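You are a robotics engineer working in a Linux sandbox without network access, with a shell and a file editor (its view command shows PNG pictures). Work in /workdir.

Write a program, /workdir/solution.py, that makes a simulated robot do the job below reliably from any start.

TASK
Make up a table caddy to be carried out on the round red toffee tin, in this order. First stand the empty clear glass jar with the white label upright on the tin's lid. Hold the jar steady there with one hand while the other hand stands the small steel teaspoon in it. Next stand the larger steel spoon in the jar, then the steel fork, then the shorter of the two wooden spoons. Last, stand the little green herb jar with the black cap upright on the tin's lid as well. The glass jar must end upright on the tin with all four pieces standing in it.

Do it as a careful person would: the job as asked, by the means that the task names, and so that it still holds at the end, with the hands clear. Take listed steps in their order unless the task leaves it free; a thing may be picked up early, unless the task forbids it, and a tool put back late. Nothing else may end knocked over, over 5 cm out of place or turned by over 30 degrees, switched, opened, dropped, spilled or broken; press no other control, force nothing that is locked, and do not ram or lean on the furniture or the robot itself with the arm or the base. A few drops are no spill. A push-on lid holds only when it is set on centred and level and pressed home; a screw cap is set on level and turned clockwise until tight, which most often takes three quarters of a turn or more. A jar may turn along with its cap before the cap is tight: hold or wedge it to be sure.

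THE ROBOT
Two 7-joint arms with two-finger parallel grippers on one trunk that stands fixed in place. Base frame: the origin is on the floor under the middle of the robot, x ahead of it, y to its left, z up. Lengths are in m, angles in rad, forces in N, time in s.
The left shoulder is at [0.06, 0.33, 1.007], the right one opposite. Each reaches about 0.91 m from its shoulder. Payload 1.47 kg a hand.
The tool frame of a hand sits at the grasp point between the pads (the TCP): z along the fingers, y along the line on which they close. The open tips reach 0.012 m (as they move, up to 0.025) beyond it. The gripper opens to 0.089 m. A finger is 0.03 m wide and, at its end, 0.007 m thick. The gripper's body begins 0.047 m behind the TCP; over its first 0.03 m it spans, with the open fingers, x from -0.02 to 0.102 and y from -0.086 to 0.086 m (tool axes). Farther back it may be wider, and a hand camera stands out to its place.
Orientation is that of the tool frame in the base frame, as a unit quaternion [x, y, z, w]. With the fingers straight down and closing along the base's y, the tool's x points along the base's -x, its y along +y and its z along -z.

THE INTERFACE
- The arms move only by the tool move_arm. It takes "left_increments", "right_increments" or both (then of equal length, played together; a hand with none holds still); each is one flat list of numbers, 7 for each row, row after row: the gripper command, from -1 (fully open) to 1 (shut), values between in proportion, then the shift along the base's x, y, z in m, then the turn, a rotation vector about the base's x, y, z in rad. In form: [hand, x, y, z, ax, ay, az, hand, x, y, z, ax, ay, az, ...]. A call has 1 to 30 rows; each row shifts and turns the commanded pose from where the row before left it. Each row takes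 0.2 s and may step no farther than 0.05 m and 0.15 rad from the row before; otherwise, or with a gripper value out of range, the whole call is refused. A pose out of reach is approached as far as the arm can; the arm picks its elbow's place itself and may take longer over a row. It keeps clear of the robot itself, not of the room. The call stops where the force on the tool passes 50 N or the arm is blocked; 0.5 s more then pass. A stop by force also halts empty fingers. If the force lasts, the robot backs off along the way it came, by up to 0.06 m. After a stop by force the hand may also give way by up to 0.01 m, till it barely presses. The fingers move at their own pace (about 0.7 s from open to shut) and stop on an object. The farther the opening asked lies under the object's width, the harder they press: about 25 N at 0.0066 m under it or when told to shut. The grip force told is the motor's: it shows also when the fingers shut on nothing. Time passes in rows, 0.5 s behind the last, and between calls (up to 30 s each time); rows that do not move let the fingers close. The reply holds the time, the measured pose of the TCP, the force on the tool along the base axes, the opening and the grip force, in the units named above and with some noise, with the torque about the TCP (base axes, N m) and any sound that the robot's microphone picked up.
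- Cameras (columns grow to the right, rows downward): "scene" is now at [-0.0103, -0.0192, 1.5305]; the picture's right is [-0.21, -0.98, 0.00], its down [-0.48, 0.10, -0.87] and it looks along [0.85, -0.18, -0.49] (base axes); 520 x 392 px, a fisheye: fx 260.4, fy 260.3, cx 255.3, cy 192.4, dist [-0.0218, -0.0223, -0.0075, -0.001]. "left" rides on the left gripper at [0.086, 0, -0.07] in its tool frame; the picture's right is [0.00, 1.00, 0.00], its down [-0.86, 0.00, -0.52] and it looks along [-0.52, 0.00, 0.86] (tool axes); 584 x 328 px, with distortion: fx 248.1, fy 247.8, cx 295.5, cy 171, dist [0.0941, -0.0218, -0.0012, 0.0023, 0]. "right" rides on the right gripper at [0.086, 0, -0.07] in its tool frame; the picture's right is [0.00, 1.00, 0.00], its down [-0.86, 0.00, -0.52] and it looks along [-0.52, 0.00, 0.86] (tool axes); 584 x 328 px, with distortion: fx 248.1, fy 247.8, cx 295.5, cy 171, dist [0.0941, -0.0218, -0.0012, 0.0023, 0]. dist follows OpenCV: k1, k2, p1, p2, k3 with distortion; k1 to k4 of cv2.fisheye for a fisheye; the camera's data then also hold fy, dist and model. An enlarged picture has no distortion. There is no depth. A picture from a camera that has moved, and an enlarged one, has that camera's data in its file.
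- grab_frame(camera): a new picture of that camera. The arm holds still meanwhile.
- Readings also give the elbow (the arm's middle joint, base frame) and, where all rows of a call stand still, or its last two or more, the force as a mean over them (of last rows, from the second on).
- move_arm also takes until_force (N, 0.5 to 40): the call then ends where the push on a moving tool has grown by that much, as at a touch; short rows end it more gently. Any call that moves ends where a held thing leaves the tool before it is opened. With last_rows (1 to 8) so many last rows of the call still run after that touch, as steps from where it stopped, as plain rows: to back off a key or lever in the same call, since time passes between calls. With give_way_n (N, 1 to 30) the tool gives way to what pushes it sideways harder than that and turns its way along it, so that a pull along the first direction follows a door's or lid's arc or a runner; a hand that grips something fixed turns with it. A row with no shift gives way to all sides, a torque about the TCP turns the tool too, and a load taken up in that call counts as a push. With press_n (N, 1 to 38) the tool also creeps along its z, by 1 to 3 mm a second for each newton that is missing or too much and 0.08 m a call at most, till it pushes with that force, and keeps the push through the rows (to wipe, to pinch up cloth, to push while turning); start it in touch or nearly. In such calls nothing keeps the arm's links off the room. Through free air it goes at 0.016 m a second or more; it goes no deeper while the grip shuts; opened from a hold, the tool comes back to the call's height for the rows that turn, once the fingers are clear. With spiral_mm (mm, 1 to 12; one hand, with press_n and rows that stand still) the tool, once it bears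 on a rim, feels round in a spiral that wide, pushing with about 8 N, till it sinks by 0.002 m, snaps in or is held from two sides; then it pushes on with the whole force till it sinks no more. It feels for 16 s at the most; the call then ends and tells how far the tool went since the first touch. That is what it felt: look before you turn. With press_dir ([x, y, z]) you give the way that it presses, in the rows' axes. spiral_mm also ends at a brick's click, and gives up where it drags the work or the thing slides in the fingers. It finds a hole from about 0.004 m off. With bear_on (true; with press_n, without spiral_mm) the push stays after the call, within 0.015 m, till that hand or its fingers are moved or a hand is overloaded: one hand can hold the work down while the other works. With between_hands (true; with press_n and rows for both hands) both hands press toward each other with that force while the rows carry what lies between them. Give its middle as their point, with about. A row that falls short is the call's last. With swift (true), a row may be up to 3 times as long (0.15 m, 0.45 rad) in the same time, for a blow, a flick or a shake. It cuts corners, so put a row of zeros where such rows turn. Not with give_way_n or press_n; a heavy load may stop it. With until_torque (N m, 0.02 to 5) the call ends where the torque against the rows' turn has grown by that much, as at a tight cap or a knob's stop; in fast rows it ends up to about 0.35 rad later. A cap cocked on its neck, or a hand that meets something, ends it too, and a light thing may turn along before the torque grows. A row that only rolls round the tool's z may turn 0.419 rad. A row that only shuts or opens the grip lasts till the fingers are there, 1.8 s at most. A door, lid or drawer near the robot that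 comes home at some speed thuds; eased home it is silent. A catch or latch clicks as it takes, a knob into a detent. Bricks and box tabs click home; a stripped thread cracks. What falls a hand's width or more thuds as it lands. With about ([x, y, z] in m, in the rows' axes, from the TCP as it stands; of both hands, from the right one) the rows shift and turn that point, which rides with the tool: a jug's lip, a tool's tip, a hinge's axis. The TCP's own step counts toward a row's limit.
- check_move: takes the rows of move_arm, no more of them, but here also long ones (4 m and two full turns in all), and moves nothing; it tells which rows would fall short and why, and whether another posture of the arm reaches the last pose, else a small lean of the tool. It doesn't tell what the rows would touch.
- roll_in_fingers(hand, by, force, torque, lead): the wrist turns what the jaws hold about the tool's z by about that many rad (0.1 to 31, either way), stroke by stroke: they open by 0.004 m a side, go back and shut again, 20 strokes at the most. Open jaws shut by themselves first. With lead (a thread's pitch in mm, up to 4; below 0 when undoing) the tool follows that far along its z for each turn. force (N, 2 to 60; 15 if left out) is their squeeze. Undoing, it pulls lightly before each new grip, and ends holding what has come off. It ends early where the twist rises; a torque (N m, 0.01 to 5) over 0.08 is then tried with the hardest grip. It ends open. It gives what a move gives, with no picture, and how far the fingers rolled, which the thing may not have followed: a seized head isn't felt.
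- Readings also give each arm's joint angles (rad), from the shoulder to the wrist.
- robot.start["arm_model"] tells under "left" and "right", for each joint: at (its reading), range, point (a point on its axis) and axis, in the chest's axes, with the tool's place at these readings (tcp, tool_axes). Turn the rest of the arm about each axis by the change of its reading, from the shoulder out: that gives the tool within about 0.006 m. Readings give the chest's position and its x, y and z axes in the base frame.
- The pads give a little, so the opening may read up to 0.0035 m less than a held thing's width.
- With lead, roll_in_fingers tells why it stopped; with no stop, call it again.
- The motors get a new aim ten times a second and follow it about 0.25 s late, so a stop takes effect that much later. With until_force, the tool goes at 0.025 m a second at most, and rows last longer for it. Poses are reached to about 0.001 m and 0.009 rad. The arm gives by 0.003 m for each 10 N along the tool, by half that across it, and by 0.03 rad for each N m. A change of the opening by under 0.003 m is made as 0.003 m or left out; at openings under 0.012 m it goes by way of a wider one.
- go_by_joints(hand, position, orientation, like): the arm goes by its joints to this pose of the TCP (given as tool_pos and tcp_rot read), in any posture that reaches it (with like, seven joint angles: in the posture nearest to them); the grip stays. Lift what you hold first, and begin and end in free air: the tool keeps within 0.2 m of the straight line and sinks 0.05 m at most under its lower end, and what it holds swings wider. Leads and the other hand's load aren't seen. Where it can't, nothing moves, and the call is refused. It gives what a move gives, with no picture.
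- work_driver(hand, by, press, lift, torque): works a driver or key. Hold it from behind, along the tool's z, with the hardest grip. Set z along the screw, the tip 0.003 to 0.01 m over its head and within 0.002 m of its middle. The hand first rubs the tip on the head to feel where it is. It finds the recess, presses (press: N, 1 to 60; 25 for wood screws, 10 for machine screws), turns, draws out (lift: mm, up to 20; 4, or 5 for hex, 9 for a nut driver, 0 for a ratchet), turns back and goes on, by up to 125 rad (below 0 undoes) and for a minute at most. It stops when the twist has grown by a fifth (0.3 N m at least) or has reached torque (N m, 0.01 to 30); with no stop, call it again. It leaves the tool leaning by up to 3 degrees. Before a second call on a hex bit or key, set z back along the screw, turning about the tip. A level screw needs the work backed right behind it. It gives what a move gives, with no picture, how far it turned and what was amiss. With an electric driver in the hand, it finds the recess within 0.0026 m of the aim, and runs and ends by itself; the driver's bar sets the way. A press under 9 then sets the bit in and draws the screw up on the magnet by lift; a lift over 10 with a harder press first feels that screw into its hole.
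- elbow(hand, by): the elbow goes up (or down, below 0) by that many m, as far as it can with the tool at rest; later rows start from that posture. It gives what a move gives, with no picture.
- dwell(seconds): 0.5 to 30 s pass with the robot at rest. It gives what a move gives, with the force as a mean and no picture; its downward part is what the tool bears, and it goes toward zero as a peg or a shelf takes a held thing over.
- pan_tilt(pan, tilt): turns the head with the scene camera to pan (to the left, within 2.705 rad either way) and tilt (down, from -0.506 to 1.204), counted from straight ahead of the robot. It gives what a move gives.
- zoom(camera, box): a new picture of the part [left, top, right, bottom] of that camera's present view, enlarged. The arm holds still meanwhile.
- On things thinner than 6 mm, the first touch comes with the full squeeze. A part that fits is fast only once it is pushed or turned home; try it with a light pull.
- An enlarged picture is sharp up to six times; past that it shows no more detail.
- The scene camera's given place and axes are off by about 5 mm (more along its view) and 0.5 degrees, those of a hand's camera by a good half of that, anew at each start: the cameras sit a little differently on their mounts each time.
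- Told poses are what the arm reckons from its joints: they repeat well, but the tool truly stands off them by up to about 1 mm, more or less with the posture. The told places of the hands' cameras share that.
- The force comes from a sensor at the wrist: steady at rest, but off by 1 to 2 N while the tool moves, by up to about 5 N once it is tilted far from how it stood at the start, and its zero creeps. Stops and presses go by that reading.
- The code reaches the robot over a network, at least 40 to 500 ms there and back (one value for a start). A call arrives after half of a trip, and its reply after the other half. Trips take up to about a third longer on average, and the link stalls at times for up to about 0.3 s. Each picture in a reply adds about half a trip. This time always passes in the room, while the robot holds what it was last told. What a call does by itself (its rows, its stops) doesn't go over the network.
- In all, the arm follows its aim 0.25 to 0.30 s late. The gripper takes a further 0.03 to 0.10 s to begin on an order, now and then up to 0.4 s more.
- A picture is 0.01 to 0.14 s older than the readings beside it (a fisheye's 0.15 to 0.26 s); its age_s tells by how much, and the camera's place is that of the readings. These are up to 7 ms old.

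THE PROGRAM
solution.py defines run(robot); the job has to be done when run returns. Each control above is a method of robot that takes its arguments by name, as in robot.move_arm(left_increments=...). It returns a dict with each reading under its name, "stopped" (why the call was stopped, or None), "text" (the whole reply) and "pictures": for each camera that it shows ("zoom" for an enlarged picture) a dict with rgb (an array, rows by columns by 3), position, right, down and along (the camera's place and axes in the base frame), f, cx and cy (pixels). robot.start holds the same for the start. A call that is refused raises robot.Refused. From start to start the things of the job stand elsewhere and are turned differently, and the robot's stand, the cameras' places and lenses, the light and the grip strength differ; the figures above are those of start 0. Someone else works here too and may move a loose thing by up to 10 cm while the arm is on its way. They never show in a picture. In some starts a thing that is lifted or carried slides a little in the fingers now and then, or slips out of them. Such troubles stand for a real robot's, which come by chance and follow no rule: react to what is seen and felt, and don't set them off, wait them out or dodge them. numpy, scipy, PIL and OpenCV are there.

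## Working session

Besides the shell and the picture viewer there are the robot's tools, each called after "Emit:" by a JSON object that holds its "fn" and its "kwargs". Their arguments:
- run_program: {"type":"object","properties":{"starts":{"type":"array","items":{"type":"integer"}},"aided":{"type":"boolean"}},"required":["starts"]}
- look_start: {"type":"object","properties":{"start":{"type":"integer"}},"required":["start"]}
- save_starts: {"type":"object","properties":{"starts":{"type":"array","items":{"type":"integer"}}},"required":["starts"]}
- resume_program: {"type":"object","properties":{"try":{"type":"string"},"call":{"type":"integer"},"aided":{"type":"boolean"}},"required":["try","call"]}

Start 0 reads:
clock: 0.0
left_tool_pos: [0.309, 0.0853, 1.254]
left_tcp_rot: [0.0, 1.0, 0.0, 0.0]
left_force: [0.0, 0.0, 0.0]
left_torque: [0.0, 0.0, 0.0]
left_finger_gap: 0.0887
left_gripper_force: 0.0
left_joint angles: [0.682, -0.239, 0.072, 1.436, 0.017, 1.943, -2.384]
left_elbow: [0.0429, 0.3391, 1.3041]
right_tool_pos: [0.3389, -0.1943, 1.2298]
right_tcp_rot: [-0.001, 1.0, 0.0, -0.001]
right_force: [0.0, 0.0, 0.0]
right_torque: [0.0, 0.0, 0.0]
right_finger_gap: 0.0887
right_gripper_force: 0.0
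right_joint angles: [1.26, -0.494, -0.485, 1.651, -0.237, 1.927, -2.403]
right_elbow: [0.0531, -0.4311, 1.2871]
chest position: [-0.0001, -0.0001, 1.007]
chest axes: [[1.0, -0.0002, 0.0], [0.0002, 1.0, 0.0], [0.0, 0.0, 1.0]]
head pan, tilt: [-0.206, 0.517]
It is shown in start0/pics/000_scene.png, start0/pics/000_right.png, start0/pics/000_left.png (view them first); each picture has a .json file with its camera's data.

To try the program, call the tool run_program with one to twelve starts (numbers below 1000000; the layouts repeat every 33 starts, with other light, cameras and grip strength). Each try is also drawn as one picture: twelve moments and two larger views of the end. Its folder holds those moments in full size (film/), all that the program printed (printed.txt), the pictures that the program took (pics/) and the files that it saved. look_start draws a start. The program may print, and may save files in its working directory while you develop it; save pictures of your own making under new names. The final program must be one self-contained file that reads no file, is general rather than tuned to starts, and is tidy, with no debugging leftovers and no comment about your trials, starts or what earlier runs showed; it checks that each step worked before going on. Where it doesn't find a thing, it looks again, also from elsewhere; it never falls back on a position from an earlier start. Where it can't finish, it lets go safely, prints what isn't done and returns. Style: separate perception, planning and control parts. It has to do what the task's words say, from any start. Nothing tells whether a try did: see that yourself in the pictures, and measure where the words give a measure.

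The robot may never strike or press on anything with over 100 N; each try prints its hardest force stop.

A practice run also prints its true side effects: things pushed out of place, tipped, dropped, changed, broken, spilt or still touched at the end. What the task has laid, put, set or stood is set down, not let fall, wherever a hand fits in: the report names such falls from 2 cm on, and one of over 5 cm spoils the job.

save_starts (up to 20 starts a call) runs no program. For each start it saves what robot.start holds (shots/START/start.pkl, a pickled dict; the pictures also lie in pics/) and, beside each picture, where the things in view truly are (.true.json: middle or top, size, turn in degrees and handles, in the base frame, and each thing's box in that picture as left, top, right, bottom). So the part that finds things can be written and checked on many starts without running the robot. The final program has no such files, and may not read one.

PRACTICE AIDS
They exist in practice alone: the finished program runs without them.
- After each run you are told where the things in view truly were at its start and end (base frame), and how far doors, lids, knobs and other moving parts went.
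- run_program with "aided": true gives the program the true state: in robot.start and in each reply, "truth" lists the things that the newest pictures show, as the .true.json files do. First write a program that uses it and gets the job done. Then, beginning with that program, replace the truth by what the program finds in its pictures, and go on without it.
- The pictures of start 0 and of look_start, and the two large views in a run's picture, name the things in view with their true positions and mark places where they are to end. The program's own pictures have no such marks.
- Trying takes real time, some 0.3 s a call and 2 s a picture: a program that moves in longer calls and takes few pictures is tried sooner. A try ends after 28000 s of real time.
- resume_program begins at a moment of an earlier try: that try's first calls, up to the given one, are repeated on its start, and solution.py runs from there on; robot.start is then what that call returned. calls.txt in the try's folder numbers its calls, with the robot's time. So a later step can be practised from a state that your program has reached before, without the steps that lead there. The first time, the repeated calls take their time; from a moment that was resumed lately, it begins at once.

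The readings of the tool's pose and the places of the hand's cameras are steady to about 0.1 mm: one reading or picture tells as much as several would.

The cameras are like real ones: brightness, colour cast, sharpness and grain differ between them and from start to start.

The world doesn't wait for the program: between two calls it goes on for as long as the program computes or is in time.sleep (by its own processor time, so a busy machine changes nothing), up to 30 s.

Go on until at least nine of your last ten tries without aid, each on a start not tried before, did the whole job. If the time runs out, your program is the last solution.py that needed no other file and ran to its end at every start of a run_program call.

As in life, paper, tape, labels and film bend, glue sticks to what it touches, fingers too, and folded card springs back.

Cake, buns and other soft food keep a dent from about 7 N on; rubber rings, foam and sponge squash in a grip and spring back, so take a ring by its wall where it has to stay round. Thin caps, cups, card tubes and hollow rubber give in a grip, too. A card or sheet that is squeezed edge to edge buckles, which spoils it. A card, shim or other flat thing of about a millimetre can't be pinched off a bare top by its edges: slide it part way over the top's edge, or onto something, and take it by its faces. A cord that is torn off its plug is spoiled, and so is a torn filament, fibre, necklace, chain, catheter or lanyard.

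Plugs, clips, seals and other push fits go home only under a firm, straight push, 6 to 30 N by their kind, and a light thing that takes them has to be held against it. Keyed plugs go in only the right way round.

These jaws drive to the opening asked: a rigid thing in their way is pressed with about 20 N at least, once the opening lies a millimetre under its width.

```bash
cd /workdir; ls -laR . | head -50; cat start0/pics/*.json; nproc; free -g; python3 -c "import cv2, scipy, numpy; print(cv2.__version__, scipy.__version__, numpy.__version__)"; pip list 2>/dev/null
```

```text
.:
total 16
drwxr-xr-x  4 agent agent 4096 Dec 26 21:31 .
drwxr-xr-x 22 root  root  4096 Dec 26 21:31 ..
drwxr-xr-x  2 agent agent 4096 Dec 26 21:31 pics
drwxr-xr-x  3 agent agent 4096 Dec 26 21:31 start0

./pics:
total 8
drwxr-xr-x 2 agent agent 4096 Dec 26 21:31 .
drwxr-xr-x 4 agent agent 4096 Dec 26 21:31 ..

./start0:
total 12
drwxr-xr-x 3 agent agent 4096 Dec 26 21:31 .
drwxr-xr-x 4 agent agent 4096 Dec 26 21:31 ..
drwxr-xr-x 2 agent agent 4096 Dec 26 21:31 pics

./start0/pics:
total 852
drwxr-xr-x 2 agent agent   4096 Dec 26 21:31 .
drwxr-xr-x 3 agent agent   4096 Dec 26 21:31 ..
-rw-r--r-- 1 agent agent    275 Jan  1  1970 000_left.json
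-rw-r--r-- 1 agent agent 262561 Jan  1  1970 000_left.png
-rw-r--r-- 1 agent agent    275 Jan  1  1970 000_right.json
-rw-r--r-- 1 agent agent 287095 Jan  1  1970 000_right.png
-rw-r--r-- 1 agent agent    279 Jan  1  1970 000_scene.json
-rw-r--r-- 1 agent agent 294097 Jan  1  1970 000_scene.png
{"position": [0.2222, 0.0855, 1.3242], "right": [0.001, 1.0, -0.0002], "down": [0.8553, -0.0007, 0.5181], "along": [0.5181, -0.0007, -0.8553], "f": 248.1, "cx": 295.5, "cy": 171.0, "fy": 247.8, "dist": [0.0941, -0.0218, -0.0012, 0.0023, 0], "model": "radial", "age_s": 0.024}{"position": [0.2531, -0.195, 1.2996], "right": [-0.0012, 1.0, -0.0004], "down": [0.8564, 0.0013, 0.5162], "along": [0.5162, 0.0003, -0.8564], "f": 248.1, "cx": 295.5, "cy": 171.0, "fy": 247.8, "dist": [0.0941, -0.0218, -0.0012, 0.0023, 0], "model": "radial", "age_s": 0.028}{"position": [-0.0103, -0.0192, 1.5305], "right": [-0.2054, -0.9787, 0.0], "down": [-0.4836, 0.1015, -0.8694], "along": [0.8509, -0.1785, -0.4941], "f": 260.4, "cx": 255.3, "cy": 192.4, "fy": 260.3, "dist": [-0.0218, -0.0223, -0.0075, -0.001], "model": "fisheye", "age_s": 0.244}2
               total        used        free      shared  buff/cache   available
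Mem:               3           0           3           0           0           3
Swap:              0           0           0
4.12.0 1.16.1 2.3.5
```

View /workdir/start0/pics/000_scene.png

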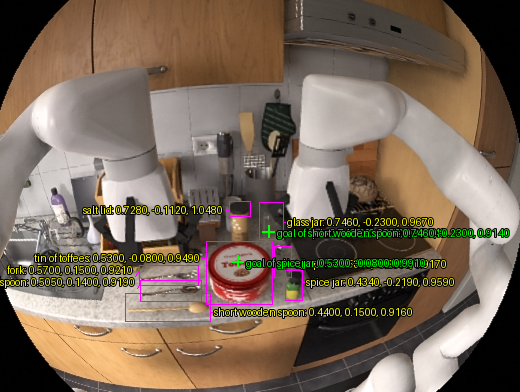

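View /workdir/start0/pics/000_right.png

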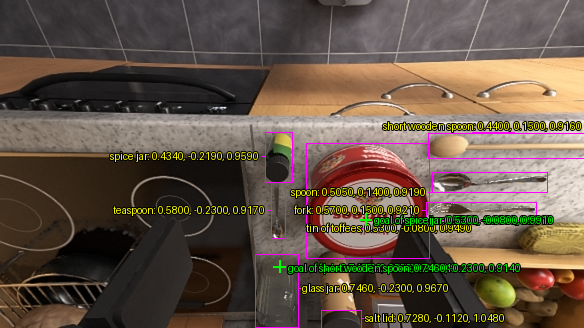

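View /workdir/start0/pics/000_left.png

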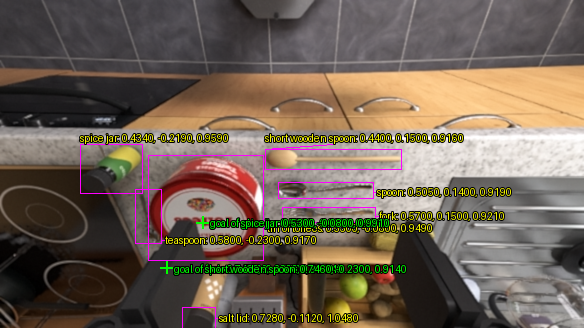

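Emit:
{"fn": "save_starts", "kwargs": {"starts": [0,1,2,3,4,5,6,7,8,9,10,11,12,13,14,15,16,17,18,19]}}

```text
shots/0: start.pkl, pics/000_scene.true.json, pics/000_right.true.json, pics/000_left.true.json
shots/1: start.pkl, pics/000_scene.true.json, pics/000_right.true.json, pics/000_left.true.json
shots/2: start.pkl, pics/000_scene.true.json, pics/000_right.true.json, pics/000_left.true.json
shots/3: start.pkl, pics/000_scene.true.json, pics/000_right.true.json, pics/000_left.true.json
shots/4: start.pkl, pics/000_scene.true.json, pics/000_right.true.json, pics/000_left.true.json
shots/5: start.pkl, pics/000_scene.true.json, pics/000_right.true.json, pics/000_left.true.json
shots/6: start.pkl, pics/000_scene.true.json, pics/000_right.true.json, pics/000_left.true.json
shots/7: start.pkl, pics/000_scene.true.json, pics/000_right.true.json, pics/000_left.true.json
shots/8: start.pkl, pics/000_scene.true.json, pics/000_right.true.json, pics/000_left.true.json
shots/9: start.pkl, pics/000_scene.true.json, pics/000_right.true.json, pics/000_left.true.json
shots/10: start.pkl, pics/000_scene.true.json, pics/000_right.true.json, pics/000_left.true.json
shots/11: start.pkl, pics/000_scene.true.json, pics/000_right.true.json, pics/000_left.true.json
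shots/12: start.pkl, pics/000_scene.true.json, pics/000_right.true.json, pics/000_left.true.json
shots/13: start.pkl, pics/000_scene.true.json, pics/000_right.true.json, pics/000_left.true.json
shots/14: start.pkl, pics/000_scene.true.json, pics/000_right.true.json, pics/000_left.true.json
shots/15: start.pkl, pics/000_scene.true.json, pics/000_right.true.json, pics/000_left.true.json
shots/16: start.pkl, pics/000_scene.true.json, pics/000_right.true.json, pics/000_left.true.json
shots/17: start.pkl, pics/000_scene.true.json, pics/000_right.true.json, pics/000_left.true.json
shots/18: start.pkl, pics/000_scene.true.json, pics/000_right.true.json, pics/000_left.true.json
shots/19: start.pkl, pics/000_scene.true.json, pics/000_right.true.json, pics/000_left.true.json
```

Emit:
{"fn": "save_starts", "kwargs": {"starts": [20,21,22,23,24,25,26,27,28,29,30,31,32,33,34,35]}}

```text
shots/20: start.pkl, pics/000_scene.true.json, pics/000_right.true.json, pics/000_left.true.json
shots/21: start.pkl, pics/000_scene.true.json, pics/000_right.true.json, pics/000_left.true.json
shots/22: start.pkl, pics/000_scene.true.json, pics/000_right.true.json, pics/000_left.true.json
shots/23: start.pkl, pics/000_scene.true.json, pics/000_right.true.json, pics/000_left.true.json
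shots/24: start.pkl, pics/000_scene.true.json, pics/000_right.true.json, pics/000_left.true.json
shots/25: start.pkl, pics/000_scene.true.json, pics/000_right.true.json, pics/000_left.true.json
shots/26: start.pkl, pics/000_scene.true.json, pics/000_right.true.json, pics/000_left.true.json
shots/27: start.pkl, pics/000_scene.true.json, pics/000_right.true.json, pics/000_left.true.json
shots/28: start.pkl, pics/000_scene.true.json, pics/000_right.true.json, pics/000_left.true.json
shots/29: start.pkl, pics/000_scene.true.json, pics/000_right.true.json, pics/000_left.true.json
shots/30: start.pkl, pics/000_scene.true.json, pics/000_right.true.json, pics/000_left.true.json
shots/31: start.pkl, pics/000_scene.true.json, pics/000_right.true.json, pics/000_left.true.json
shots/32: start.pkl, pics/000_scene.true.json, pics/000_right.true.json, pics/000_left.true.json
shots/33: start.pkl, pics/000_scene.true.json, pics/000_right.true.json, pics/000_left.true.json
shots/34: start.pkl, pics/000_scene.true.json, pics/000_right.true.json, pics/000_left.true.json
shots/35: start.pkl, pics/000_scene.true.json, pics/000_right.true.json, pics/000_left.true.json
```

```bash
cd /workdir; ls shots/0 shots/0/pics; cat shots/0/pics/*.true.json; python3 -c "
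import pickle
s=pickle.load(open('shots/0/start.pkl','rb'))
for k,v in s.items():
    if k=='pictures':
        for c,p in v.items(): print(c,{a:(b.shape if a=='rgb' else b) for a,b in p.items()})
    else: print(k,repr(v))
"
```

```text
shots/0:
pics
start.pkl

shots/0/pics:
000_left.json
000_left.png
000_left.true.json
000_right.json
000_right.png
000_right.true.json
000_scene.json
000_scene.png
000_scene.true.json
{"time_s": 0.0, "things": [{"name": "glass jar", "centre": [0.746, -0.23, 0.967], "size": [0.084, 0.084, 0.114], "yaw": 6.0, "tilt": 0, "foot_top_z": [0.91, 1.024]}, {"name": "tin of toffees", "centre": [0.53, -0.08, 0.949], "size": [0.19, 0.19, 0.078], "yaw": -90.0, "tilt": 0, "foot_top_z": [0.91, 0.988], "box": [148, 155, 263, 260]}, {"name": "teaspoon", "centre": [0.58, -0.23, 0.917], "size": [0.14, 0.029, 0.014], "yaw": 0.0, "tilt": 0, "foot_top_z": [0.91, 0.924], "handles": [[0.561, -0.23, 0.917]], "box": [135, 189, 161, 243]}, {"name": "glass jar", "top": [0.746, -0.23, 0.914], "size": [0.058, 0.058], "yaw": 6.0}, {"name": "spoon", "centre": [0.505, 0.14, 0.919], "size": [0.189, 0.039, 0.018], "yaw": -90.0, "tilt": 0, "foot_top_z": [0.91, 0.928], "handles": [[0.505, 0.166, 0.918]], "box": [278, 182, 373, 198]}, {"name": "fork", "centre": [0.57, 0.15, 0.921], "size": [0.195, 0.025, 0.022], "yaw": -90.0, "tilt": 0, "foot_top_z": [0.91, 0.932], "handles": [[0.57, 0.177, 0.917]], "box": [282, 207, 375, 222]}, {"name": "short wooden spoon", "centre": [0.44, 0.15, 0.916], "size": [0.04, 0.013, 0.246], "yaw": 0.0, "tilt": 90, "foot_top_z": [0.91, 0.923], "box": [265, 149, 401, 169]}, {"name": "spice jar", "centre": [0.434, -0.219, 0.959], "size": [0.039, 0.039, 0.098], "yaw": 141.0, "tilt": 0, "foot_top_z": [0.91, 1.008], "box": [80, 144, 142, 193]}, {"name":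 "salt lid", "centre": [0.728, -0.112, 1.048], "size": [0.068, 0.067, 0.014], "yaw": -142.0, "tilt": 0, "foot_top_z": [1.041, 1.055], "box": [182, 307, 215, 335]}]}{"time_s": 0.0, "things": [{"name": "glass jar", "centre": [0.746, -0.23, 0.967], "size": [0.084, 0.084, 0.114], "yaw": 6.0, "tilt": 0, "foot_top_z": [0.91, 1.024], "box": [255, 254, 298, 327]}, {"name": "tin of toffees", "centre": [0.53, -0.08, 0.949], "size": [0.19, 0.19, 0.078], "yaw": -90.0, "tilt": 0, "foot_top_z": [0.91, 0.988], "box": [306, 143, 429, 258]}, {"name": "teaspoon", "centre": [0.58, -0.23, 0.917], "size": [0.14, 0.029, 0.014], "yaw": 0.0, "tilt": 0, "foot_top_z": [0.91, 0.924], "handles": [[0.561, -0.23, 0.917]], "box": [271, 182, 285, 238]}, {"name": "glass jar", "top": [0.746, -0.23, 0.914], "size": [0.058, 0.058], "yaw": 6.0}, {"name": "spoon", "centre": [0.505, 0.14, 0.919], "size": [0.189, 0.039, 0.018], "yaw": -90.0, "tilt": 0, "foot_top_z": [0.91, 0.928], "handles": [[0.505, 0.166, 0.918]], "box": [432, 172, 547, 192]}, {"name": "fork", "centre": [0.57, 0.15, 0.921], "size": [0.195, 0.025, 0.022], "yaw": -90.0, "tilt": 0, "foot_top_z": [0.91, 0.932], "handles": [[0.57, 0.177, 0.917]], "box": [426, 202, 536, 220]}, {"name": "short wooden spoon", "centre": [0.44, 0.15, 0.916], "size": [0.04, 0.013, 0.246], "yaw": 0.0, "tilt": 90, "foot_top_z": [0.91, 0.923], "box": [428, 133, 601, 158]}, {"name": "spice jar", "centre": [0.434, -0.219, 0.959], "size": [0.039, 0.039, 0.098], "yaw": 141.0, "tilt": 0, "foot_top_z": [0.91, 1.008], "box": [265, 132, 292, 182]}, {"name": "salt lid", "centre": [0.728, -0.112, 1.048], "size": [0.068, 0.067, 0.014], "yaw": -142.0, "tilt": 0, "foot_top_z": [1.041, 1.055], "box": [321, 310, 361, 340]}]}{"time_s": 0.0, "things": [{"name": "glass jar", "centre": [0.746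, -0.23, 0.967], "size": [0.084, 0.084, 0.114], "yaw": 6.0, "tilt": 0, "foot_top_z": [0.91, 1.024], "box": [259, 202, 283, 239]}, {"name": "tin of toffees", "centre": [0.53, -0.08, 0.949], "size": [0.19, 0.19, 0.078], "yaw": -90.0, "tilt": 0, "foot_top_z": [0.91, 0.988], "box": [206, 241, 272, 304]}, {"name": "teaspoon", "centre": [0.58, -0.23, 0.917], "size": [0.14, 0.029, 0.014], "yaw": 0.0, "tilt": 0, "foot_top_z": [0.91, 0.924], "handles": [[0.561, -0.23, 0.917]], "box": [274, 246, 291, 277]}, {"name": "glass jar", "top": [0.746, -0.23, 0.914], "size": [0.058, 0.058], "yaw": 6.0}, {"name": "spoon", "centre": [0.505, 0.14, 0.919], "size": [0.189, 0.039, 0.018], "yaw": -90.0, "tilt": 0, "foot_top_z": [0.91, 0.928], "handles": [[0.505, 0.166, 0.918]], "box": [140, 280, 201, 301]}, {"name": "fork", "centre": [0.57, 0.15, 0.921], "size": [0.195, 0.025, 0.022], "yaw": -90.0, "tilt": 0, "foot_top_z": [0.91, 0.932], "handles": [[0.57, 0.177, 0.917]], "box": [139, 265, 198, 285]}, {"name": "short wooden spoon", "centre": [0.44, 0.15, 0.916], "size": [0.04, 0.013, 0.246], "yaw": 0.0, "tilt": 90, "foot_top_z": [0.91, 0.923], "box": [125, 293, 210, 321]}, {"name": "spice jar", "centre": [0.434, -0.219, 0.959], "size": [0.039, 0.039, 0.098], "yaw": 141.0, "tilt": 0, "foot_top_z": [0.91, 1.008], "box": [285, 270, 302, 300]}, {"name": "salt lid", "centre": [0.728, -0.112, 1.048], "size": [0.068, 0.067, 0.014], "yaw": -142.0, "tilt": 0, "foot_top_z": [1.041, 1.055], "box": [229, 201, 250, 216]}]}stopped None
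text 'clock: 0.0\nleft_tool_pos: [0.309, 0.0853, 1.254]\nleft_tcp_rot: [0.0, 1.0, 0.0, 0.0]\nleft_force: [0.0, 0.0, 0.0]\nleft_torque: [0.0, 0.0, 0.0]\nleft_finger_gap: 0.0887\nleft_gripper_force: 0.0\nleft_joint angles: [0.682, -0.239, 0.072, 1.436, 0.017, 1.943, -2.384]\nleft_elbow: [0.0429, 0.3391, 1.3041]\nright_tool_pos: [0.3389, -0.1943, 1.2298]\nright_tcp_rot: [-0.001, 1.0, 0.0, -0.001]\nright_force: [0.0, 0.0, 0.0]\nright_torque: [0.0, 0.0, 0.0]\nright_finger_gap: 0.0887\nright_gripper_force: 0.0\nright_joint angles: [1.26, -0.494, -0.485, 1.651, -0.237, 1.927, -2.403]\nright_elbow: [0.0531, -0.4311, 1.2871]\nchest position: [-0.0001, -0.0001, 1.007]\nchest axes: [[1.0, -0.0002, 0.0], [0.0002, 1.0, 0.0], [0.0, 0.0, 1.0]]\nhead pan, tilt: [-0.206, 0.517]'
clock 0.0
left_tool_pos [0.309, 0.0853, 1.254]
left_tcp_rot [0.0, 1.0, 0.0, 0.0]
left_force [0.0, 0.0, 0.0]
left_torque [0.0, 0.0, 0.0]
left_finger_gap 0.0887
left_gripper_force 0.0
left_joint angles [0.682, -0.239, 0.072, 1.436, 0.017, 1.943, -2.384]
left_elbow [0.0429, 0.3391, 1.3041]
right_tool_pos [0.3389, -0.1943, 1.2298]
right_tcp_rot [-0.001, 1.0, 0.0, -0.001]
right_force [0.0, 0.0, 0.0]
right_torque [0.0, 0.0, 0.0]
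right_finger_gap 0.0887
right_gripper_force 0.0
right_joint angles [1.26, -0.494, -0.485, 1.651, -0.237, 1.927, -2.403]
right_elbow [0.0531, -0.4311, 1.2871]
chest position [-0.0001, -0.0001, 1.007]
chest axes [[1.0, -0.0002, 0.0], [0.0002, 1.0, 0.0], [0.0, 0.0, 1.0]]
head pan, tilt [-0.206, 0.517]
scene {'position': array([-0.0103, -0.0192,  1.5305]), 'right': array([-0.2054, -0.9787,  0.    ]), 'down': array([-0.4836,  0.1015, -0.8694]), 'along': array([ 0.8509, -0.1785, -0.4941]), 'f': 260.4, 'cx': 255.3, 'cy': 192.4, 'fy': 260.3, 'dist': array([-0.0218, -0.0223, -0.0075, -0.001 ]), 'model': 'fisheye', 'age_s': 0.244, 'rgb': (392, 520, 3)}
right {'position': array([ 0.2531, -0.195 ,  1.2996]), 'right': array([-1.2e-03,  1.0e+00, -4.0e-04]), 'down': array([0.8564, 0.0013, 0.5162]), 'along': array([ 5.162e-01,  3.000e-04, -8.564e-01]), 'f': 248.1, 'cx': 295.5, 'cy': 171.0, 'fy': 247.8, 'dist': array([ 0.0941, -0.0218, -0.0012,  0.0023,  0.    ]), 'model': 'radial', 'age_s': 0.028, 'rgb': (328, 584, 3)}
left {'position': array([0.2222, 0.0855, 1.3242]), 'right': array([ 1.e-03,  1.e+00, -2.e-04]), 'down': array([ 8.553e-01, -7.000e-04,  5.181e-01]), 'along': array([ 5.181e-01, -7.000e-04, -8.553e-01]), 'f': 248.1, 'cx': 295.5, 'cy': 171.0, 'fy': 247.8, 'dist': array([ 0.0941, -0.0218, -0.0012,  0.0023,  0.    ]), 'model': 'radial', 'age_s': 0.024, 'rgb': (328, 584, 3)}
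arm_model {'left': {'at': [0.68173, -0.23824, 0.07208, 1.43658, 0.0178, 1.94238, -2.3836], 'range': [[-3.05433, 3.05433], [-2.02458, 2.05949], [-3.05433, 3.05433], [-0.05236, 3.15905], [-3.05433, 3.05433], [-1.65806, 3.10669], [-3.05433, 3.05433]], 'point': [[0.06, 0.33, 0.0], [0.06, 0.33, 0.0], [0.0063, 0.3736, 0.2847], [0.0434, 0.3386, 0.2971], [0.2536, 0.1374, 0.4937], [0.2536, 0.1374, 0.4937], [0.3089, 0.0852, 0.3967]], 'axis': [[0.0, 0.0, -1.0], [0.6301, 0.7765, 0.0], [0.1833, -0.1487, -0.9717], [0.6829, 0.7304, 0.017], [-0.6763, 0.6408, -0.3633], [0.6877, 0.726, 0.0005], [-0.0006, -0.0001, 1.0]], 'slides': [False, False, False, False, False, False, False], 'tcp': [0.309, 0.0852, 0.2469], 'tool_axes': [[-1.0, 0.0002, -0.0006], [0.0002, 1.0, 0.0001], [0.0006, 0.0001, -1.0]]}, 'right': {'at': [1.2596, -0.49428, -0.48573, 1.65073, -0.23754, 1.92737, -2.40314], 'range': [[-3.05433, 3.05433], [-2.02458, 2.05949], [-3.05433, 3.05433], [-0.05236, 3.15905], [-3.05433, 3.05433], [-1.65806, 3.10669], [-3.05433, 3.05433]], 'point': [[0.06, -0.33, 0.0], [0.06, -0.33, 0.0], [0.0174, -0.4623, 0.2579], [0.0533, -0.4309, 0.28], [0.2834, -0.2455, 0.4697], [0.2834, -0.2455, 0.4697], [0.3393, -0.1943, 0.3726]], 'axis': [[0.0, 0.0, 1.0], [-0.952, 0.3061, 0.0], [-0.1452, -0.4516, 0.8803], [-0.7161, 0.6619, 0.2215], [0.6921, 0.6324, 0.348], [-0.6747, 0.7381, 0.0009], [-0.0015, -0.0002, -1.0]], 'slides': [False, False, False, False, False, False, False], 'tcp': [0.3391, -0.1943, 0.2228], 'tool_axes': [[-1.0, -0.0021, 0.0015], [-0.0021, 1.0, -0.0002], [-0.0015, -0.0002, -1.0]]}}
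```

```bash
cd /workdir; mkdir -p dev; cat > dev/common.py <<'E'
import json,pickle,glob,numpy as np
def truth(s):
    d={}
    for c in ('scene','right','left'):
        for t in json.load(open(f'/workdir/shots/{s}/pics/000_{c}.true.json'))['things']:
            if 'centre' in t: d[t['name']]=t
    return d
def start(s): return pickle.load(open(f'/workdir/shots/{s}/start.pkl','rb'))
E
cd dev; python3 -c "
from common import *
names=set()
T=[truth(s) for s in range(36)]
for t in T: names|=set(t)
for n in sorted(names):
    print(n)
    for s,t in enumerate(T):
        if n in t: print('  ',s,t[n]['centre'],t[n]['size'],t[n]['yaw'],t[n]['tilt'],t[n]['foot_top_z'])
        else: print('  ',s,None)
for s in range(36):
    st=start(s); print(s,st['left_tool_pos'],st['right_tool_pos'],st['chest position'],st['head pan, tilt'],st['pictures']['scene']['position'])
"
```

```text
apricot
   0 None
   1 None
   2 None
   3 [0.643, 0.366, 0.949] [0.036, 0.036, 0.036] -90.0 7 [0.928, 0.97]
   4 None
   5 None
   6 None
   7 None
   8 None
   9 None
   10 None
   11 [0.643, 0.316, 0.949] [0.036, 0.036, 0.036] -90.0 7 [0.928, 0.97]
   12 None
   13 None
   14 None
   15 None
   16 None
   17 None
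   18 None
   19 None
   20 None
   21 None
   22 None
   23 None
   24 None
   25 None
   26 None
   27 None
   28 None
   29 None
   30 None
   31 None
   32 None
   33 None
   34 None
   35 None
blender plug
   0 None
   1 None
   2 None
   3 [0.612, 0.107, 0.927] [0.036, 0.036, 0.071] -58.0 102 [0.9, 0.954]
   4 None
   5 [0.612, 0.107, 0.927] [0.036, 0.036, 0.071] -58.0 102 [0.9, 0.954]
   6 [0.612, 0.057, 0.927] [0.036, 0.036, 0.071] -58.0 102 [0.9, 0.954]
   7 [0.562, 0.107, 0.927] [0.036, 0.036, 0.071] -58.0 102 [0.9, 0.954]
   8 [0.612, 0.157, 0.927] [0.036, 0.036, 0.071] -58.0 102 [0.9, 0.954]
   9 [0.562, 0.107, 0.927] [0.036, 0.036, 0.071] -58.0 102 [0.9, 0.954]
   10 [0.612, 0.107, 0.927] [0.036, 0.036, 0.071] -58.0 102 [0.9, 0.954]
   11 [0.612, 0.057, 0.927] [0.036, 0.036, 0.071] -58.0 102 [0.9, 0.954]
   12 None
   13 [0.612, 0.157, 0.927] [0.036, 0.036, 0.071] -58.0 102 [0.9, 0.954]
   14 [0.562, 0.107, 0.927] [0.036, 0.036, 0.071] -58.0 102 [0.9, 0.954]
   15 None
   16 [0.612, 0.157, 0.927] [0.036, 0.036, 0.071] -58.0 102 [0.9, 0.954]
   17 [0.562, 0.157, 0.927] [0.036, 0.036, 0.071] -58.0 102 [0.9, 0.954]
   18 None
   19 None
   20 [0.612, 0.107, 0.927] [0.036, 0.036, 0.071] -58.0 102 [0.9, 0.954]
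   21 None
   22 [0.612, 0.107, 0.927] [0.036, 0.036, 0.071] -58.0 102 [0.9, 0.954]
   23 None
   24 None
   25 [0.562, 0.107, 0.927] [0.036, 0.036, 0.071] -58.0 102 [0.9, 0.954]
   26 None
   27 [0.612, 0.057, 0.927] [0.036, 0.036, 0.071] -58.0 102 [0.9, 0.954]
   28 [0.562, 0.157, 0.927] [0.036, 0.036, 0.071] -58.0 102 [0.9, 0.954]
   29 [0.562, 0.157, 0.927] [0.036, 0.036, 0.071] -58.0 102 [0.9, 0.954]
   30 None
   31 None
   32 None
   33 [0.662, 0.057, 0.927] [0.036, 0.036, 0.071] -58.0 102 [0.9, 0.954]
   34 [0.612, 0.107, 0.927] [0.036, 0.036, 0.071] -58.0 102 [0.9, 0.954]
   35 [0.612, 0.107, 0.927] [0.036, 0.036, 0.071] -58.0 102 [0.9, 0.954]
cooling rack
   0 None
   1 None
   2 None
   3 None
   4 None
   5 None
   6 None
   7 None
   8 None
   9 None
   10 None
   11 None
   12 None
   13 None
   14 None
   15 None
   16 None
   17 None
   18 None
   19 None
   20 None
   21 None
   22 None
   23 None
   24 None
   25 None
   26 None
   27 None
   28 [0.678, -0.547, 0.957] [0.23, 0.204, 0.085] -90.0 0 [0.915, 1.0]
   29 None
   30 None
   31 None
   32 None
   33 None
   34 None
   35 None
courgette
   0 None
   1 None
   2 None
   3 [0.731, 0.182, 0.95] [0.04, 0.213, 0.04] -90.0 23 [0.924, 0.976]
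   4 None
   5 [0.731, 0.182, 0.95] [0.04, 0.213, 0.04] -90.0 23 [0.924, 0.976]
   6 None
   7 None
   8 None
   9 None
   10 None
   11 [0.731, 0.132, 0.95] [0.04, 0.213, 0.04] -90.0 23 [0.924, 0.976]
   12 None
   13 None
   14 [0.681, 0.182, 0.95] [0.04, 0.213, 0.04] -90.0 23 [0.924, 0.976]
   15 None
   16 None
   17 None
   18 None
   19 None
   20 None
   21 None
   22 None
   23 None
   24 None
   25 None
   26 None
   27 [0.731, 0.132, 0.95] [0.04, 0.213, 0.04] -90.0 23 [0.924, 0.976]
   28 None
   29 None
   30 None
   31 None
   32 None
   33 None
   34 [0.731, 0.182, 0.95] [0.04, 0.213, 0.04] -90.0 23 [0.924, 0.976]
   35 None
flat grater
   0 None
   1 None
   2 None
   3 None
   4 None
   5 None
   6 None
   7 None
   8 None
   9 [0.76, -0.146, 1.061] [0.08, 0.012, 0.295] -114.0 6 [0.913, 1.209]
   10 None
   11 None
   12 None
   13 None
   14 None
   15 None
   16 None
   17 None
   18 [0.76, -0.146, 1.061] [0.08, 0.012, 0.295] -114.0 6 [0.913, 1.209]
   19 None
   20 None
   21 None
   22 None
   23 None
   24 None
   25 None
   26 None
   27 None
   28 None
   29 None
   30 None
   31 None
   32 None
   33 None
   34 None
   35 None
fork
   0 [0.57, 0.15, 0.921] [0.195, 0.025, 0.022] -90.0 0 [0.91, 0.932]
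   1 [0.52, 0.2, 0.921] [0.195, 0.025, 0.022] -90.0 0 [0.91, 0.932]
   2 [0.507, 0.261, 0.921] [0.195, 0.025, 0.022] -90.0 0 [0.91, 0.932]
   3 [0.52, 0.2, 0.921] [0.195, 0.025, 0.022] -90.0 0 [0.91, 0.932]
   4 [0.52, 0.2, 0.921] [0.195, 0.025, 0.022] -90.0 0 [0.91, 0.932]
   5 [0.52, 0.2, 0.921] [0.195, 0.025, 0.022] -90.0 0 [0.91, 0.932]
   6 [0.52, 0.15, 0.921] [0.195, 0.025, 0.022] -90.0 0 [0.91, 0.932]
   7 [0.47, 0.2, 0.921] [0.195, 0.025, 0.022] -90.0 0 [0.91, 0.932]
   8 [0.533, 0.231, 0.921] [0.195, 0.025, 0.022] 90.0 0 [0.91, 0.932]
   9 [0.47, 0.2, 0.921] [0.195, 0.025, 0.022] -90.0 0 [0.91, 0.932]
   10 [0.52, 0.2, 0.921] [0.195, 0.025, 0.022] -90.0 0 [0.91, 0.932]
   11 [0.52, 0.15, 0.921] [0.195, 0.025, 0.022] -90.0 0 [0.91, 0.932]
   12 [0.52, 0.25, 0.921] [0.195, 0.025, 0.022] -90.0 0 [0.91, 0.932]
   13 [0.52, 0.25, 0.921] [0.195, 0.025, 0.022] -90.0 0 [0.91, 0.932]
   14 [0.47, 0.2, 0.921] [0.195, 0.025, 0.022] -90.0 0 [0.91, 0.932]
   15 [0.52, 0.2, 0.921] [0.195, 0.025, 0.022] -90.0 0 [0.91, 0.932]
   16 [0.523, 0.339, 0.921] [0.195, 0.025, 0.022] -88.0 0 [0.91, 0.932]
   17 [0.47, 0.25, 0.921] [0.195, 0.025, 0.022] -90.0 0 [0.91, 0.932]
   18 [0.47, 0.2, 0.921] [0.195, 0.025, 0.022] -90.0 0 [0.91, 0.932]
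   19 [0.57, 0.2, 0.921] [0.195, 0.025, 0.022] -90.0 0 [0.91, 0.932]
   20 [0.52, 0.2, 0.921] [0.195, 0.025, 0.022] -90.0 0 [0.91, 0.932]
   21 [0.513, 0.24, 0.921] [0.195, 0.025, 0.022] 82.0 0 [0.91, 0.932]
   22 [0.543, 0.185, 0.921] [0.195, 0.025, 0.022] -90.0 0 [0.91, 0.932]
   23 [0.52, 0.2, 0.921] [0.195, 0.025, 0.022] -90.0 0 [0.91, 0.932]
   24 [0.52, 0.2, 0.921] [0.195, 0.025, 0.022] -90.0 0 [0.91, 0.932]
   25 [0.47, 0.2, 0.921] [0.195, 0.025, 0.022] -90.0 0 [0.91, 0.932]
   26 [0.52, 0.2, 0.921] [0.195, 0.025, 0.022] -90.0 0 [0.91, 0.932]
   27 [0.51, 0.171, 0.921] [0.195, 0.025, 0.022] -87.0 0 [0.91, 0.932]
   28 [0.471, 0.231, 0.921] [0.195, 0.025, 0.022] 82.0 0 [0.91, 0.932]
   29 [0.47, 0.25, 0.921] [0.195, 0.025, 0.022] -90.0 0 [0.91, 0.932]
   30 [0.565, 0.128, 0.921] [0.195, 0.025, 0.022] 86.0 0 [0.91, 0.932]
   31 [0.52, 0.2, 0.921] [0.195, 0.025, 0.022] -90.0 0 [0.91, 0.932]
   32 [0.57, 0.2, 0.921] [0.195, 0.025, 0.022] -90.0 0 [0.91, 0.932]
   33 [0.57, 0.15, 0.921] [0.195, 0.025, 0.022] -90.0 0 [0.91, 0.932]
   34 [0.52, 0.2, 0.921] [0.195, 0.025, 0.022] -90.0 0 [0.91, 0.932]
   35 [0.507, 0.261, 0.921] [0.195, 0.025, 0.022] -90.0 0 [0.91, 0.932]
glass jar
   0 [0.746, -0.23, 0.967] [0.084, 0.084, 0.114] 6.0 0 [0.91, 1.024]
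   1 [0.734, -0.186, 0.967] [0.084, 0.084, 0.114] -98.0 0 [0.91, 1.024]
   2 [0.685, -0.179, 0.967] [0.084, 0.084, 0.114] -109.0 0 [0.91, 1.024]
   3 [0.734, -0.186, 0.967] [0.084, 0.084, 0.114] -98.0 0 [0.91, 1.024]
   4 [0.695, -0.184, 0.967] [0.084, 0.084, 0.114] 111.0 0 [0.91, 1.024]
   5 [0.685, -0.196, 0.968] [0.084, 0.084, 0.114] 67.0 1 [0.91, 1.026]
   6 [0.666, -0.227, 0.967] [0.084, 0.084, 0.114] -159.0 0 [0.91, 1.024]
   7 [0.633, -0.176, 0.967] [0.084, 0.084, 0.114] -146.0 0 [0.91, 1.024]
   8 [0.698, -0.144, 0.968] [0.084, 0.084, 0.114] 40.0 1 [0.91, 1.026]
   9 [0.643, -0.187, 0.967] [0.084, 0.084, 0.114] 103.0 0 [0.91, 1.024]
   10 [0.685, -0.168, 0.967] [0.084, 0.084, 0.114] -9.0 0 [0.91, 1.024]
   11 [0.694, -0.234, 0.967] [0.084, 0.084, 0.114] 119.0 0 [0.91, 1.024]
   12 [0.703, -0.125, 0.967] [0.084, 0.084, 0.114] -7.0 0 [0.91, 1.024]
   13 [0.709, -0.115, 0.967] [0.084, 0.084, 0.114] -2.0 0 [0.91, 1.024]
   14 [0.637, -0.172, 0.967] [0.084, 0.084, 0.114] 159.0 0 [0.91, 1.024]
   15 [0.7, -0.17, 0.967] [0.084, 0.084, 0.114] -170.0 0 [0.91, 1.024]
   16 [0.734, -0.136, 0.967] [0.084, 0.084, 0.114] -98.0 0 [0.91, 1.024]
   17 [0.617, -0.131, 0.967] [0.084, 0.084, 0.114] 74.0 0 [0.91, 1.024]
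   18 [0.684, -0.186, 0.967] [0.084, 0.084, 0.114] -98.0 0 [0.91, 1.024]
   19 [0.757, -0.174, 0.967] [0.084, 0.084, 0.114] 107.0 0 [0.91, 1.024]
   20 [0.704, -0.181, 0.967] [0.084, 0.084, 0.114] -17.0 0 [0.91, 1.024]
   21 [0.677, -0.187, 0.967] [0.084, 0.084, 0.114] 94.0 0 [0.91, 1.024]
   22 [0.734, -0.186, 0.967] [0.084, 0.084, 0.114] -98.0 0 [0.91, 1.024]
   23 [0.681, -0.173, 0.967] [0.084, 0.084, 0.114] -174.0 0 [0.91, 1.024]
   24 [0.69, -0.183, 0.967] [0.084, 0.084, 0.114] 30.0 0 [0.91, 1.024]
   25 [0.643, -0.186, 0.967] [0.084, 0.084, 0.114] -145.0 0 [0.91, 1.024]
   26 [0.71, -0.165, 0.967] [0.084, 0.084, 0.114] 177.0 0 [0.91, 1.024]
   27 [0.734, -0.236, 0.967] [0.084, 0.084, 0.114] -98.0 0 [0.91, 1.024]
   28 [0.684, -0.136, 0.967] [0.084, 0.084, 0.114] -98.0 0 [0.91, 1.024]
   29 [0.644, -0.114, 0.967] [0.084, 0.084, 0.114] 177.0 0 [0.91, 1.024]
   30 [0.746, -0.231, 0.967] [0.084, 0.084, 0.114] 23.0 0 [0.91, 1.024]
   31 [0.734, -0.186, 0.967] [0.084, 0.084, 0.114] -98.0 0 [0.91, 1.024]
   32 [0.745, -0.192, 0.967] [0.084, 0.084, 0.114] 41.0 0 [0.91, 1.024]
   33 [0.746, -0.23, 0.967] [0.084, 0.084, 0.114] 6.0 0 [0.91, 1.024]
   34 [0.734, -0.186, 0.967] [0.084, 0.084, 0.114] -98.0 0 [0.91, 1.024]
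   35 [0.685, -0.179, 0.967] [0.084, 0.084, 0.114] -109.0 0 [0.91, 1.024]
hood fan button
   0 None
   1 None
   2 None
   3 None
   4 None
   5 None
   6 None
   7 None
   8 None
   9 None
   10 None
   11 NoneTraceback (most recent call last):
  File "<string>", line 9, in <module>
    if n in t: print('  ',s,t[n]['centre'],t[n]['size'],t[n]['yaw'],t[n]['tilt'],t[n]['foot_top_z'])
                                           ~~~~^^^^^^^^
KeyError: 'size'
```

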